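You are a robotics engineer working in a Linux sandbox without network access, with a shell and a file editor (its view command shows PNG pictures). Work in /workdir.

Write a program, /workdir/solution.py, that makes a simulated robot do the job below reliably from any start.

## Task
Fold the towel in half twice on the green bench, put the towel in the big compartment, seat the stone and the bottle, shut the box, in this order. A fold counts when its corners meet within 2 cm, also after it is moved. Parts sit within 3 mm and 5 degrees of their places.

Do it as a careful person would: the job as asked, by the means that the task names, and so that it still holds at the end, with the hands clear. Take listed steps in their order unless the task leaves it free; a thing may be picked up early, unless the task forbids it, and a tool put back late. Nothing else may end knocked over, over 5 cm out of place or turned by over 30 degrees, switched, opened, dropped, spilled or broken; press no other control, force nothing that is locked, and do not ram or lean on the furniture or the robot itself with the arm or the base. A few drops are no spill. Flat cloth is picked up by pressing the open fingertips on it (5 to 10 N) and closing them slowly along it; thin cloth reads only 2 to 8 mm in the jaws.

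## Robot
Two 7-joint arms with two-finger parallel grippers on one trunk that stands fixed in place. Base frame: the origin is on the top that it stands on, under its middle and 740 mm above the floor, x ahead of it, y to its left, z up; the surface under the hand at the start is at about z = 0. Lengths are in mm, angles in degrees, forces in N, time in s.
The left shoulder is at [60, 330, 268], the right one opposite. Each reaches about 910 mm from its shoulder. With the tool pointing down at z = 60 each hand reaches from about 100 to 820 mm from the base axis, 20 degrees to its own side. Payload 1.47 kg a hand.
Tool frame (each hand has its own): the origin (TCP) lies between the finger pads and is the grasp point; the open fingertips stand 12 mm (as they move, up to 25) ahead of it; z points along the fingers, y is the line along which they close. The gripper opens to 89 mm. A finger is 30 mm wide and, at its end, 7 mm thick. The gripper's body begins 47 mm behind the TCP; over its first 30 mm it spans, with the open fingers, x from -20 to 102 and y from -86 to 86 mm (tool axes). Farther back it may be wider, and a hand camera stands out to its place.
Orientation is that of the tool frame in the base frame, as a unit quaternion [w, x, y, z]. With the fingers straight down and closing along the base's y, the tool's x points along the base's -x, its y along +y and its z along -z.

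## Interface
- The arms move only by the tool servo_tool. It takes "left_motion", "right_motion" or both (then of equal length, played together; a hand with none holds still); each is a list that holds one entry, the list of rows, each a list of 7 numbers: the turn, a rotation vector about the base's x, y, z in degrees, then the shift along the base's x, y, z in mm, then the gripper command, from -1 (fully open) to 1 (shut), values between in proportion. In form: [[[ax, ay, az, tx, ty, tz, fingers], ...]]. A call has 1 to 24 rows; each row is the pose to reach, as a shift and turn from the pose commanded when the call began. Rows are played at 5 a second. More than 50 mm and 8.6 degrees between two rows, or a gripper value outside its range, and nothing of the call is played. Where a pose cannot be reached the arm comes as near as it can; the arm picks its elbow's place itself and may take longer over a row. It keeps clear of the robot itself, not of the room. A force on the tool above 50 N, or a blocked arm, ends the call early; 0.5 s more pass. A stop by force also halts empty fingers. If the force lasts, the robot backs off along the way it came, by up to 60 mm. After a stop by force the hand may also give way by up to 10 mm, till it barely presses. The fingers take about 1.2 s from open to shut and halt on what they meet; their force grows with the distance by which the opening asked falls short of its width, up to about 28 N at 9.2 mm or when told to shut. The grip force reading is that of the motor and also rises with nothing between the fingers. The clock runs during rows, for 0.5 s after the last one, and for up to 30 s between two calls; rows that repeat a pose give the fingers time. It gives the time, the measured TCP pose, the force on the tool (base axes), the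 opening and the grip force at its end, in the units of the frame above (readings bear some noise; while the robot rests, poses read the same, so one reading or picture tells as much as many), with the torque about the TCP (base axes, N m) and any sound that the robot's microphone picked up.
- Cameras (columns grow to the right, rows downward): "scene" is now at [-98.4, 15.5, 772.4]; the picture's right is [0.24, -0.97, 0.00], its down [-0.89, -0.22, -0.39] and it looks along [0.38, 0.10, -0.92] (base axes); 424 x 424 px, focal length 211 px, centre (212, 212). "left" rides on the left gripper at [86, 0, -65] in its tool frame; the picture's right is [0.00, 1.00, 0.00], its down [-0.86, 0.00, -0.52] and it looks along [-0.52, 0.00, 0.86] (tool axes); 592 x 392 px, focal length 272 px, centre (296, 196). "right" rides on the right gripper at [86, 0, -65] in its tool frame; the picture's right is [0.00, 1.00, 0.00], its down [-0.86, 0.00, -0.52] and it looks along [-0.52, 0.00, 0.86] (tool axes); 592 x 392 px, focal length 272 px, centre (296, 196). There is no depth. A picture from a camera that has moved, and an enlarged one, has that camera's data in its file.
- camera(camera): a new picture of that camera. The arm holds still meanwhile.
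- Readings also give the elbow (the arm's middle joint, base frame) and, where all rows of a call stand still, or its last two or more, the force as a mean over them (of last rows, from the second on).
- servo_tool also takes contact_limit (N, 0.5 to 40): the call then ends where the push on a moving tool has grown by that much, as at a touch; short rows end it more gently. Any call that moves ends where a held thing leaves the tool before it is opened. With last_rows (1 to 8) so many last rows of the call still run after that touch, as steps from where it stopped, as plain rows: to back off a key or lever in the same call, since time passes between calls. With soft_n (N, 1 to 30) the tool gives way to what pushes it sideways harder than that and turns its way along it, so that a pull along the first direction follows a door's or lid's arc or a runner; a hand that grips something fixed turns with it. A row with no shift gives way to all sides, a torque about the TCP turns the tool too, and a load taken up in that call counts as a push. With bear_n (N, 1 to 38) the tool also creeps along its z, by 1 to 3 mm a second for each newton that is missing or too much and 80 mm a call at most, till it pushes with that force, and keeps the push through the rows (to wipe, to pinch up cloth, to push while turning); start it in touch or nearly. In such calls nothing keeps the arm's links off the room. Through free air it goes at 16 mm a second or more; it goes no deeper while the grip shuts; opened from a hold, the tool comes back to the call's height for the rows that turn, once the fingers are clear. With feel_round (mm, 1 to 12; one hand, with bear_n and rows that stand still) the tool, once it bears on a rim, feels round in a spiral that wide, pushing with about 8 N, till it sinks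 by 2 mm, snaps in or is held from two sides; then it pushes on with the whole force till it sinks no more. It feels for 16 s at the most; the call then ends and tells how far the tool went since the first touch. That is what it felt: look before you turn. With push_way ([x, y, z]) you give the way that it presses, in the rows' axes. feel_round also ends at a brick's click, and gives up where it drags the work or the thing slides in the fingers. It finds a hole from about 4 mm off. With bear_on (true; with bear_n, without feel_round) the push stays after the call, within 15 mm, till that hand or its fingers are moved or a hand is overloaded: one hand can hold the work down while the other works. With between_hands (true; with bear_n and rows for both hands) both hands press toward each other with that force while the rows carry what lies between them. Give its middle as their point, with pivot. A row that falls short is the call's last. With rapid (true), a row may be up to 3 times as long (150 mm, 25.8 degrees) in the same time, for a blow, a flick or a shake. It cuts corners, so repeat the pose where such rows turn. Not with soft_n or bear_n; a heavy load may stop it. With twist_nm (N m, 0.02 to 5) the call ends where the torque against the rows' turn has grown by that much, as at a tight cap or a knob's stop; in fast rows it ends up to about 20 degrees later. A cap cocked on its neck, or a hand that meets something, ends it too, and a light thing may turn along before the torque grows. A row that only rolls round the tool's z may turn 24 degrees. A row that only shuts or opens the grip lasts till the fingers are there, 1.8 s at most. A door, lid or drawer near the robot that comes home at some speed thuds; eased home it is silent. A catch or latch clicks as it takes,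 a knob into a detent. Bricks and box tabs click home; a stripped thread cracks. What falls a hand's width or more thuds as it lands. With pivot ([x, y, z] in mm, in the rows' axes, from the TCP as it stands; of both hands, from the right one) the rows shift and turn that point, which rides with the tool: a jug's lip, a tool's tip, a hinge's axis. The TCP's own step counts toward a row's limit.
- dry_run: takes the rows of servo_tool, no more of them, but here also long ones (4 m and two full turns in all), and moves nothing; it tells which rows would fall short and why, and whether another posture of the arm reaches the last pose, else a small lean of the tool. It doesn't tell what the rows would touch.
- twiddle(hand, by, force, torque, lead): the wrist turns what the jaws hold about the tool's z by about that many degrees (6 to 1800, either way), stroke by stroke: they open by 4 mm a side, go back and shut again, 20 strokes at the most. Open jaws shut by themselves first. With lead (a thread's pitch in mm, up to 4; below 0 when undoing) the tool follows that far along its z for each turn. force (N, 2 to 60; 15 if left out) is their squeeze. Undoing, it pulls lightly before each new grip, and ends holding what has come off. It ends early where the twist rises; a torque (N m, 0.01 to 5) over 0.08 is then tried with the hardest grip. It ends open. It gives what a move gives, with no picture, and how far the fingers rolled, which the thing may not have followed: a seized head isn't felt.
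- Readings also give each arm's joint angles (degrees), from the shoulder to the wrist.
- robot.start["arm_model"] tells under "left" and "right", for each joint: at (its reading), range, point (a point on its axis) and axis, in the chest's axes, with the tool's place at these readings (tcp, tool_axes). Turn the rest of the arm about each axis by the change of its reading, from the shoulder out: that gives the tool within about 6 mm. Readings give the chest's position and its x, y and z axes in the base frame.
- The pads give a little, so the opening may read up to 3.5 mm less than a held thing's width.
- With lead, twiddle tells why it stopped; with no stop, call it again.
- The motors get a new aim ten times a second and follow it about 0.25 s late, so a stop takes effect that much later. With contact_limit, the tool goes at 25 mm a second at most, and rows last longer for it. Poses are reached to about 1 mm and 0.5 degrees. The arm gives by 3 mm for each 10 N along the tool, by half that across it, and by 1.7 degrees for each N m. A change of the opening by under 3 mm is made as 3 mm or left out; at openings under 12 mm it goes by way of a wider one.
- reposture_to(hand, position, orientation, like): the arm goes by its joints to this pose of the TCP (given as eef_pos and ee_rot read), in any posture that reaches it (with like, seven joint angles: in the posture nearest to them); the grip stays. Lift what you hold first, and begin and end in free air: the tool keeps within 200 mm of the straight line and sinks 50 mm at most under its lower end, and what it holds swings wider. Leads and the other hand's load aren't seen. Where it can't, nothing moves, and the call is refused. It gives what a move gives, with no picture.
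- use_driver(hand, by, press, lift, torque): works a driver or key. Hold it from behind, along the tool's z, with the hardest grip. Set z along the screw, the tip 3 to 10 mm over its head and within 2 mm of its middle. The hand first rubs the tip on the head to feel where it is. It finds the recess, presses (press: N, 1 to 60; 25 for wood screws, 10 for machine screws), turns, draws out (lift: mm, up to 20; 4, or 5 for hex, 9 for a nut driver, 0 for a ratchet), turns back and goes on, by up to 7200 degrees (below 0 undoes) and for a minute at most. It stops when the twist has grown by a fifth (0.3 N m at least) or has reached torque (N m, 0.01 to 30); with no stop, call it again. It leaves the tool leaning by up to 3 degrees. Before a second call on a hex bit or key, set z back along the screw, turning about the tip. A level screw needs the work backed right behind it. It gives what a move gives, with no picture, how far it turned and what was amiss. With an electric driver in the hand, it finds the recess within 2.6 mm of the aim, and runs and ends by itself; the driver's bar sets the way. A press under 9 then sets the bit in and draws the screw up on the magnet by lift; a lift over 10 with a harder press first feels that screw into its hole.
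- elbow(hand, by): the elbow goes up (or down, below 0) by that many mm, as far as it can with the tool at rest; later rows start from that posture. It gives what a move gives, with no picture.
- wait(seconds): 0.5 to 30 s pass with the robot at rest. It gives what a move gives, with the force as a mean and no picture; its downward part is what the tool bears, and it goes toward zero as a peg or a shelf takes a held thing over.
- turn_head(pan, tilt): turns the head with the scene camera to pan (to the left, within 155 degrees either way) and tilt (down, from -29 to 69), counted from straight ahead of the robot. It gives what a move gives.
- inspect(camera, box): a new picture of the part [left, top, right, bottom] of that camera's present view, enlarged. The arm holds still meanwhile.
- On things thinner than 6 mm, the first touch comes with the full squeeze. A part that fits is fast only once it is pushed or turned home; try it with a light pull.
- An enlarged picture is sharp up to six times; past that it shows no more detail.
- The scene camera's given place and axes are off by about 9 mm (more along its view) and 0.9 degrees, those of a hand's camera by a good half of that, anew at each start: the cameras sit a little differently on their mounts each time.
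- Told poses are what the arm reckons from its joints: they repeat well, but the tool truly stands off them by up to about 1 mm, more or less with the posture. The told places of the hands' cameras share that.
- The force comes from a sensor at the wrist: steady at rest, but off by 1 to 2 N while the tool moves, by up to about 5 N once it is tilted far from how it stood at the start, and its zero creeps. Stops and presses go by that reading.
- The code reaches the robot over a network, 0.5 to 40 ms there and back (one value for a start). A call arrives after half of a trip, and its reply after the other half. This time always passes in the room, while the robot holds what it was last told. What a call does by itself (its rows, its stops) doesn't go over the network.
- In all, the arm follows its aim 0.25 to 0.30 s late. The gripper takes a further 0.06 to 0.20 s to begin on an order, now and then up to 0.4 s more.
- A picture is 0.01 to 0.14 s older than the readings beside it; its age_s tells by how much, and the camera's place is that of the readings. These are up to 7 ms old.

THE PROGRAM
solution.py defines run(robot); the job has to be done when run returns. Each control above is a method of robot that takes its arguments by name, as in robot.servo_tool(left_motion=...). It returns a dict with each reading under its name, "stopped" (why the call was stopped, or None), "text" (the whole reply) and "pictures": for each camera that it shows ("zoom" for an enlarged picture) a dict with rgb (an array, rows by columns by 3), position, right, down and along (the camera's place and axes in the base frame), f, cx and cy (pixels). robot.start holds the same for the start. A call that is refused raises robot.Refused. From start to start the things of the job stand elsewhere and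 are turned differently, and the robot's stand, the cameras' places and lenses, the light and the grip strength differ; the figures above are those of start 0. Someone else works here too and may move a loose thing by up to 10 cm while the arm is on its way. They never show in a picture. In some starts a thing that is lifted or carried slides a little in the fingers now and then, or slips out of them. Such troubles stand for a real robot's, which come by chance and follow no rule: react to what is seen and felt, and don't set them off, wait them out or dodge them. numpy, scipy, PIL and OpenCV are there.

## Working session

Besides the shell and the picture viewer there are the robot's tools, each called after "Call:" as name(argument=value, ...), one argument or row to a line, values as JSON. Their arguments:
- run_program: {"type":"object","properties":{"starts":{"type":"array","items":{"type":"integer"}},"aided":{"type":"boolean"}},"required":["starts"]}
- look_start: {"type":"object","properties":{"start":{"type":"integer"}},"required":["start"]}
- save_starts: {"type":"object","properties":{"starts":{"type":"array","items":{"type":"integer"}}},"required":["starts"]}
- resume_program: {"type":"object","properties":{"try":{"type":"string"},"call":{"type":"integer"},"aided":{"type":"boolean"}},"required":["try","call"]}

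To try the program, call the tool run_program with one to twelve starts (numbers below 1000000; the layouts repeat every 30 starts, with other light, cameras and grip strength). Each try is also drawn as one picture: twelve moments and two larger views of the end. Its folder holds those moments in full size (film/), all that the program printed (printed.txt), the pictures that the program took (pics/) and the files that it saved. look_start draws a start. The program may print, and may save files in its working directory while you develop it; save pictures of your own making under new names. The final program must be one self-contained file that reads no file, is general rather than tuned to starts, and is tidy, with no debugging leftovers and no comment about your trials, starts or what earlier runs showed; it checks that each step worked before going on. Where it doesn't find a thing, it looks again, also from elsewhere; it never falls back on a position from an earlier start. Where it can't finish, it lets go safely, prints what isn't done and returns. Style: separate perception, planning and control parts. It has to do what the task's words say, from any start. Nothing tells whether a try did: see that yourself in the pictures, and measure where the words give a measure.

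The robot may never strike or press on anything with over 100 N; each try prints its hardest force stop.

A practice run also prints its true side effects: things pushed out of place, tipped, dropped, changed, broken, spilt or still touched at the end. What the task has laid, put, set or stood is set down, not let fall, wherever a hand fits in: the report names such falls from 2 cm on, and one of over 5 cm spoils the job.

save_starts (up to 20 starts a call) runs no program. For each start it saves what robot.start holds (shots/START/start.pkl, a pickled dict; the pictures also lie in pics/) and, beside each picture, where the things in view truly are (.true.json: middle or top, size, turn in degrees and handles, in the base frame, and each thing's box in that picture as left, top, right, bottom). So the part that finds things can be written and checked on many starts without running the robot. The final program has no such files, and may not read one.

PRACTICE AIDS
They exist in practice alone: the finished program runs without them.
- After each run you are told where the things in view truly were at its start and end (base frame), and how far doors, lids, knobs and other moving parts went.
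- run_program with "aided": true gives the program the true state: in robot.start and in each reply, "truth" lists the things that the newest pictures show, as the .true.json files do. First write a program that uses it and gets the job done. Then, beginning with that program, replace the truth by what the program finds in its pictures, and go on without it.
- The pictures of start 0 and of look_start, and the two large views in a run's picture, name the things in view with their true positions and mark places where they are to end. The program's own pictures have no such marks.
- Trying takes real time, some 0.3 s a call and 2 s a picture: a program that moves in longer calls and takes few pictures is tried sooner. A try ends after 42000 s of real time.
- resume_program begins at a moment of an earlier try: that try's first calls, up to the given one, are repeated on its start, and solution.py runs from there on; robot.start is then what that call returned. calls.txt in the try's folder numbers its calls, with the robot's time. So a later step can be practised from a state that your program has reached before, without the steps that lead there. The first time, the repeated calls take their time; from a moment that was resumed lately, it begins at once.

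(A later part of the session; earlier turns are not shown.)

Call:
run_program(
  starts=[28,58,88,22,24,20],
  aided=true,
)

```text
start 28: the program ran to its end; ended at 304 s after 176 calls; force stops 0; side effects: none; picture: runs/223_start28/film.png
truly, at the start (base frame, mm): towel middle [126.0, -90.0, 16.0], its own corners [[108.0, -99.0, 1.0], [107.0, -163.0, 3.0], [78.0, -126.0, 25.0], [173.0, 28.0, 1.0]], 27% lying open; green bench top [256.0, -39.0, 0.0], turned -93.0 degrees; big compartment top [322.0, -353.0, 6.0], turned 105.0 degrees; cleaning kit box middle [293.0, -361.0, 31.0], turned 105.0 degrees; oilstone middle [29.0, 122.0, 13.0], turned 65.0 degrees; dropper bottle middle [210.0, 126.0, 23.0], turned -133.0 degrees; kit box lid middle [308.0, 345.0, 20.0], turned -141.0 degrees
truly, at the end (base frame, mm): towel middle [126.0, -90.0, 16.0], its own corners [[108.0, -99.0, 1.0], [107.0, -163.0, 3.0], [78.0, -126.0, 25.0], [173.0, 28.0, 1.0]], 27% lying open; green bench top [256.0, -39.0, 0.0], turned -93.0 degrees; cleaning kit box middle [288.0, -359.0, 31.0], turned 104.0 degrees; oilstone middle [193.0, -344.0, 21.0], turned 105.0 degrees; dropper bottle middle [213.0, -430.0, 31.0], turned -104.0 degrees; kit box lid middle [286.0, -358.0, 76.0], turned -76.0 degrees
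stone bottle lid 260

start 58: the program ran to its end; ended at 341 s after 206 calls; force stops 0; side effects: none; picture: runs/223_start58/film.png
truly, at the start (base frame, mm): towel middle [126.0, -90.0, 16.0], its own corners [[108.0, -99.0, 1.0], [107.0, -163.0, 3.0], [78.0, -126.0, 25.0], [173.0, 28.0, 1.0]], 27% lying open; green bench top [256.0, -39.0, 0.0], turned -93.0 degrees; big compartment top [322.0, -353.0, 6.0], turned 105.0 degrees; cleaning kit box middle [293.0, -361.0, 31.0], turned 105.0 degrees; oilstone middle [29.0, 122.0, 13.0], turned 65.0 degrees; dropper bottle middle [210.0, 126.0, 23.0], turned -133.0 degrees; kit box lid middle [308.0, 345.0, 20.0], turned -141.0 degrees
truly, at the end (base frame, mm): towel middle [126.0, -90.0, 16.0], its own corners [[108.0, -99.0, 1.0], [107.0, -163.0, 3.0], [78.0, -126.0, 25.0], [173.0, 28.0, 1.0]], 27% lying open; green bench top [256.0, -39.0, 0.0], turned -93.0 degrees; cleaning kit box middle [293.0, -361.0, 31.0], turned 105.0 degrees; oilstone middle [198.0, -349.0, 21.0], turned -75.0 degrees; dropper bottle middle [219.0, -432.0, 31.0], turned -104.0 degrees; kit box lid middle [292.0, -361.0, 76.0], turned -75.0 degrees
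Trying again: stopped in row 12 (left hand): the held thing left the tool.
Trying again: stopped in row 5 (right hand): the held thing left the tool.
Trying again: the lid is not in the fingers.
stone bottle lid 267

start 88: the program ran to its end; ended at 307 s after 181 calls; force stops 0; side effects: none; picture: runs/223_start88/film.png
truly, at the start (base frame, mm): towel middle [126.0, -90.0, 16.0], its own corners [[108.0, -99.0, 1.0], [107.0, -163.0, 3.0], [78.0, -126.0, 25.0], [173.0, 28.0, 1.0]], 27% lying open; green bench top [256.0, -39.0, 0.0], turned -93.0 degrees; big compartment top [322.0, -353.0, 6.0], turned 105.0 degrees; cleaning kit box middle [293.0, -361.0, 31.0], turned 105.0 degrees; oilstone middle [29.0, 122.0, 13.0], turned 65.0 degrees; dropper bottle middle [210.0, 126.0, 23.0], turned -133.0 degrees; kit box lid middle [308.0, 345.0, 20.0], turned -141.0 degrees
truly, at the end (base frame, mm): towel middle [126.0, -90.0, 16.0], its own corners [[108.0, -99.0, 1.0], [107.0, -163.0, 3.0], [78.0, -126.0, 25.0], [173.0, 28.0, 1.0]], 27% lying open; green bench top [256.0, -39.0, 0.0], turned -93.0 degrees; cleaning kit box middle [292.0, -358.0, 31.0], turned 105.0 degrees; oilstone middle [198.0, -345.0, 21.0], turned -75.0 degrees; dropper bottle middle [218.0, -431.0, 31.0], turned -101.0 degrees; kit box lid middle [292.0, -357.0, 76.0], turned -75.0 degrees
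stone bottle lid 258

start 22: the program ran to its end; ended at 312 s after 179 calls; force stops 0; side effects: none; picture: runs/223_start22/film.png
truly, at the start (base frame, mm): towel middle [278.0, -277.0, 19.0], its own corners [[294.0, -270.0, 1.0], [310.0, -207.0, 19.0], [319.0, -240.0, 30.0], [246.0, -376.0, 1.0]], 22% lying open; green bench top [158.0, -229.0, 0.0], turned 88.0 degrees; big compartment top [240.0, 37.0, 6.0], turned -51.0 degrees; cleaning kit box middle [264.0, 57.0, 31.0], turned -51.0 degrees; oilstone middle [415.0, -192.0, 13.0], turned 100.0 degrees; dropper bottle middle [451.0, -282.0, 23.0], turned -4.0 degrees; kit box lid middle [254.0, -577.0, 20.0], turned 39.0 degrees
truly, at the end (base frame, mm): towel middle [325.0, -291.0, 8.0], its own corners [[253.0, -314.0, 1.0], [317.0, -470.0, 1.0], [380.0, -423.0, 19.0], [420.0, -125.0, 1.0]], 54% lying open; green bench top [158.0, -229.0, 0.0], turned 88.0 degrees; big compartment top [219.0, -20.0, 6.0], turned -50.0 degrees; cleaning kit box middle [243.0, 0.0, 31.0], turned -50.0 degrees; oilstone middle [338.0, -719.0, 13.0], turned 45.0 degrees; dropper bottle middle [399.0, 234.0, 23.0], turned -133.0 degrees; kit box lid middle [93.0, -624.0, 20.0], turned 100.0 degrees; blue plug middle [452.0, 723.0, 7.0], turned 178.0 degrees
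126 148 363

start 24: the program ran to its end; ended at 220 s after 138 calls; force stops 0; side effects: shop towel is still touched; picture: runs/223_start24/film.png
truly, at the start (base frame, mm): towel middle [278.0, 194.0, 16.0], its own corners [[304.0, 187.0, 1.0], [350.0, 227.0, 14.0], [340.0, 217.0, 15.0], [173.0, 157.0, 1.0]], 28% lying open; green bench top [180.0, 173.0, 0.0], turned 83.0 degrees; big compartment top [311.0, 517.0, 6.0], turned 76.0 degrees; cleaning kit box middle [280.0, 525.0, 31.0], turned 76.0 degrees; oilstone middle [394.0, 19.0, 13.0], turned 101.0 degrees; dropper bottle middle [341.0, -384.0, 23.0], turned -58.0 degrees; kit box lid middle [213.0, -147.0, 20.0], turned 94.0 degrees
truly, at the end (base frame, mm): towel middle [142.0, 145.0, 10.0], its own corners [[205.0, 108.0, 14.0], [48.0, 25.0, 1.0], [41.0, 107.0, 16.0], [267.0, 202.0, 1.0]], 33% lying open; green bench top [180.0, 173.0, 0.0], turned 83.0 degrees; cleaning kit box middle [280.0, 525.0, 31.0], turned 76.0 degrees; oilstone middle [24.0, 651.0, 13.0], turned 57.0 degrees; kit box lid middle [213.0, -147.0, 20.0], turned 94.0 degrees
152 !out of reach 100 !out of reach 344

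start 20: the program ran to its end; ended at 272 s after 166 calls; force stops 0; side effects: none; picture: runs/223_start20/film.png
truly, at the start (base frame, mm): towel middle [279.0, -183.0, 18.0], its own corners [[297.0, -175.0, 1.0], [309.0, -112.0, 26.0], [316.0, -127.0, 42.0], [240.0, -295.0, 1.0]], 26% lying open; green bench top [178.0, -188.0, 0.0], turned 97.0 degrees; big compartment top [285.0, 47.0, 6.0], turned -74.0 degrees; cleaning kit box middle [315.0, 56.0, 31.0], turned -74.0 degrees; oilstone middle [334.0, -332.0, 13.0], turned -173.0 degrees; dropper bottle middle [372.0, -514.0, 23.0], turned -164.0 degrees; kit box lid middle [161.0, -531.0, 20.0], turned 19.0 degrees
truly, at the end (base frame, mm): towel middle [358.0, -274.0, 8.0], its own corners [[350.0, -297.0, 10.0], [354.0, -463.0, 2.0], [464.0, -359.0, 15.0], [377.0, -78.0, 1.0]], 53% lying open; green bench top [178.0, -188.0, 0.0], turned 97.0 degrees; big compartment top [285.0, 52.0, 6.0], turned -75.0 degrees; cleaning kit box middle [315.0, 61.0, 31.0], turned -75.0 degrees; oilstone middle [-30.0, -537.0, 13.0], turned 97.0 degrees; dropper bottle middle [16.0, -636.0, 14.0], turned -64.0 degrees; kit box lid middle [161.0, -531.0, 20.0], turned 19.0 degrees
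3 5 341
```

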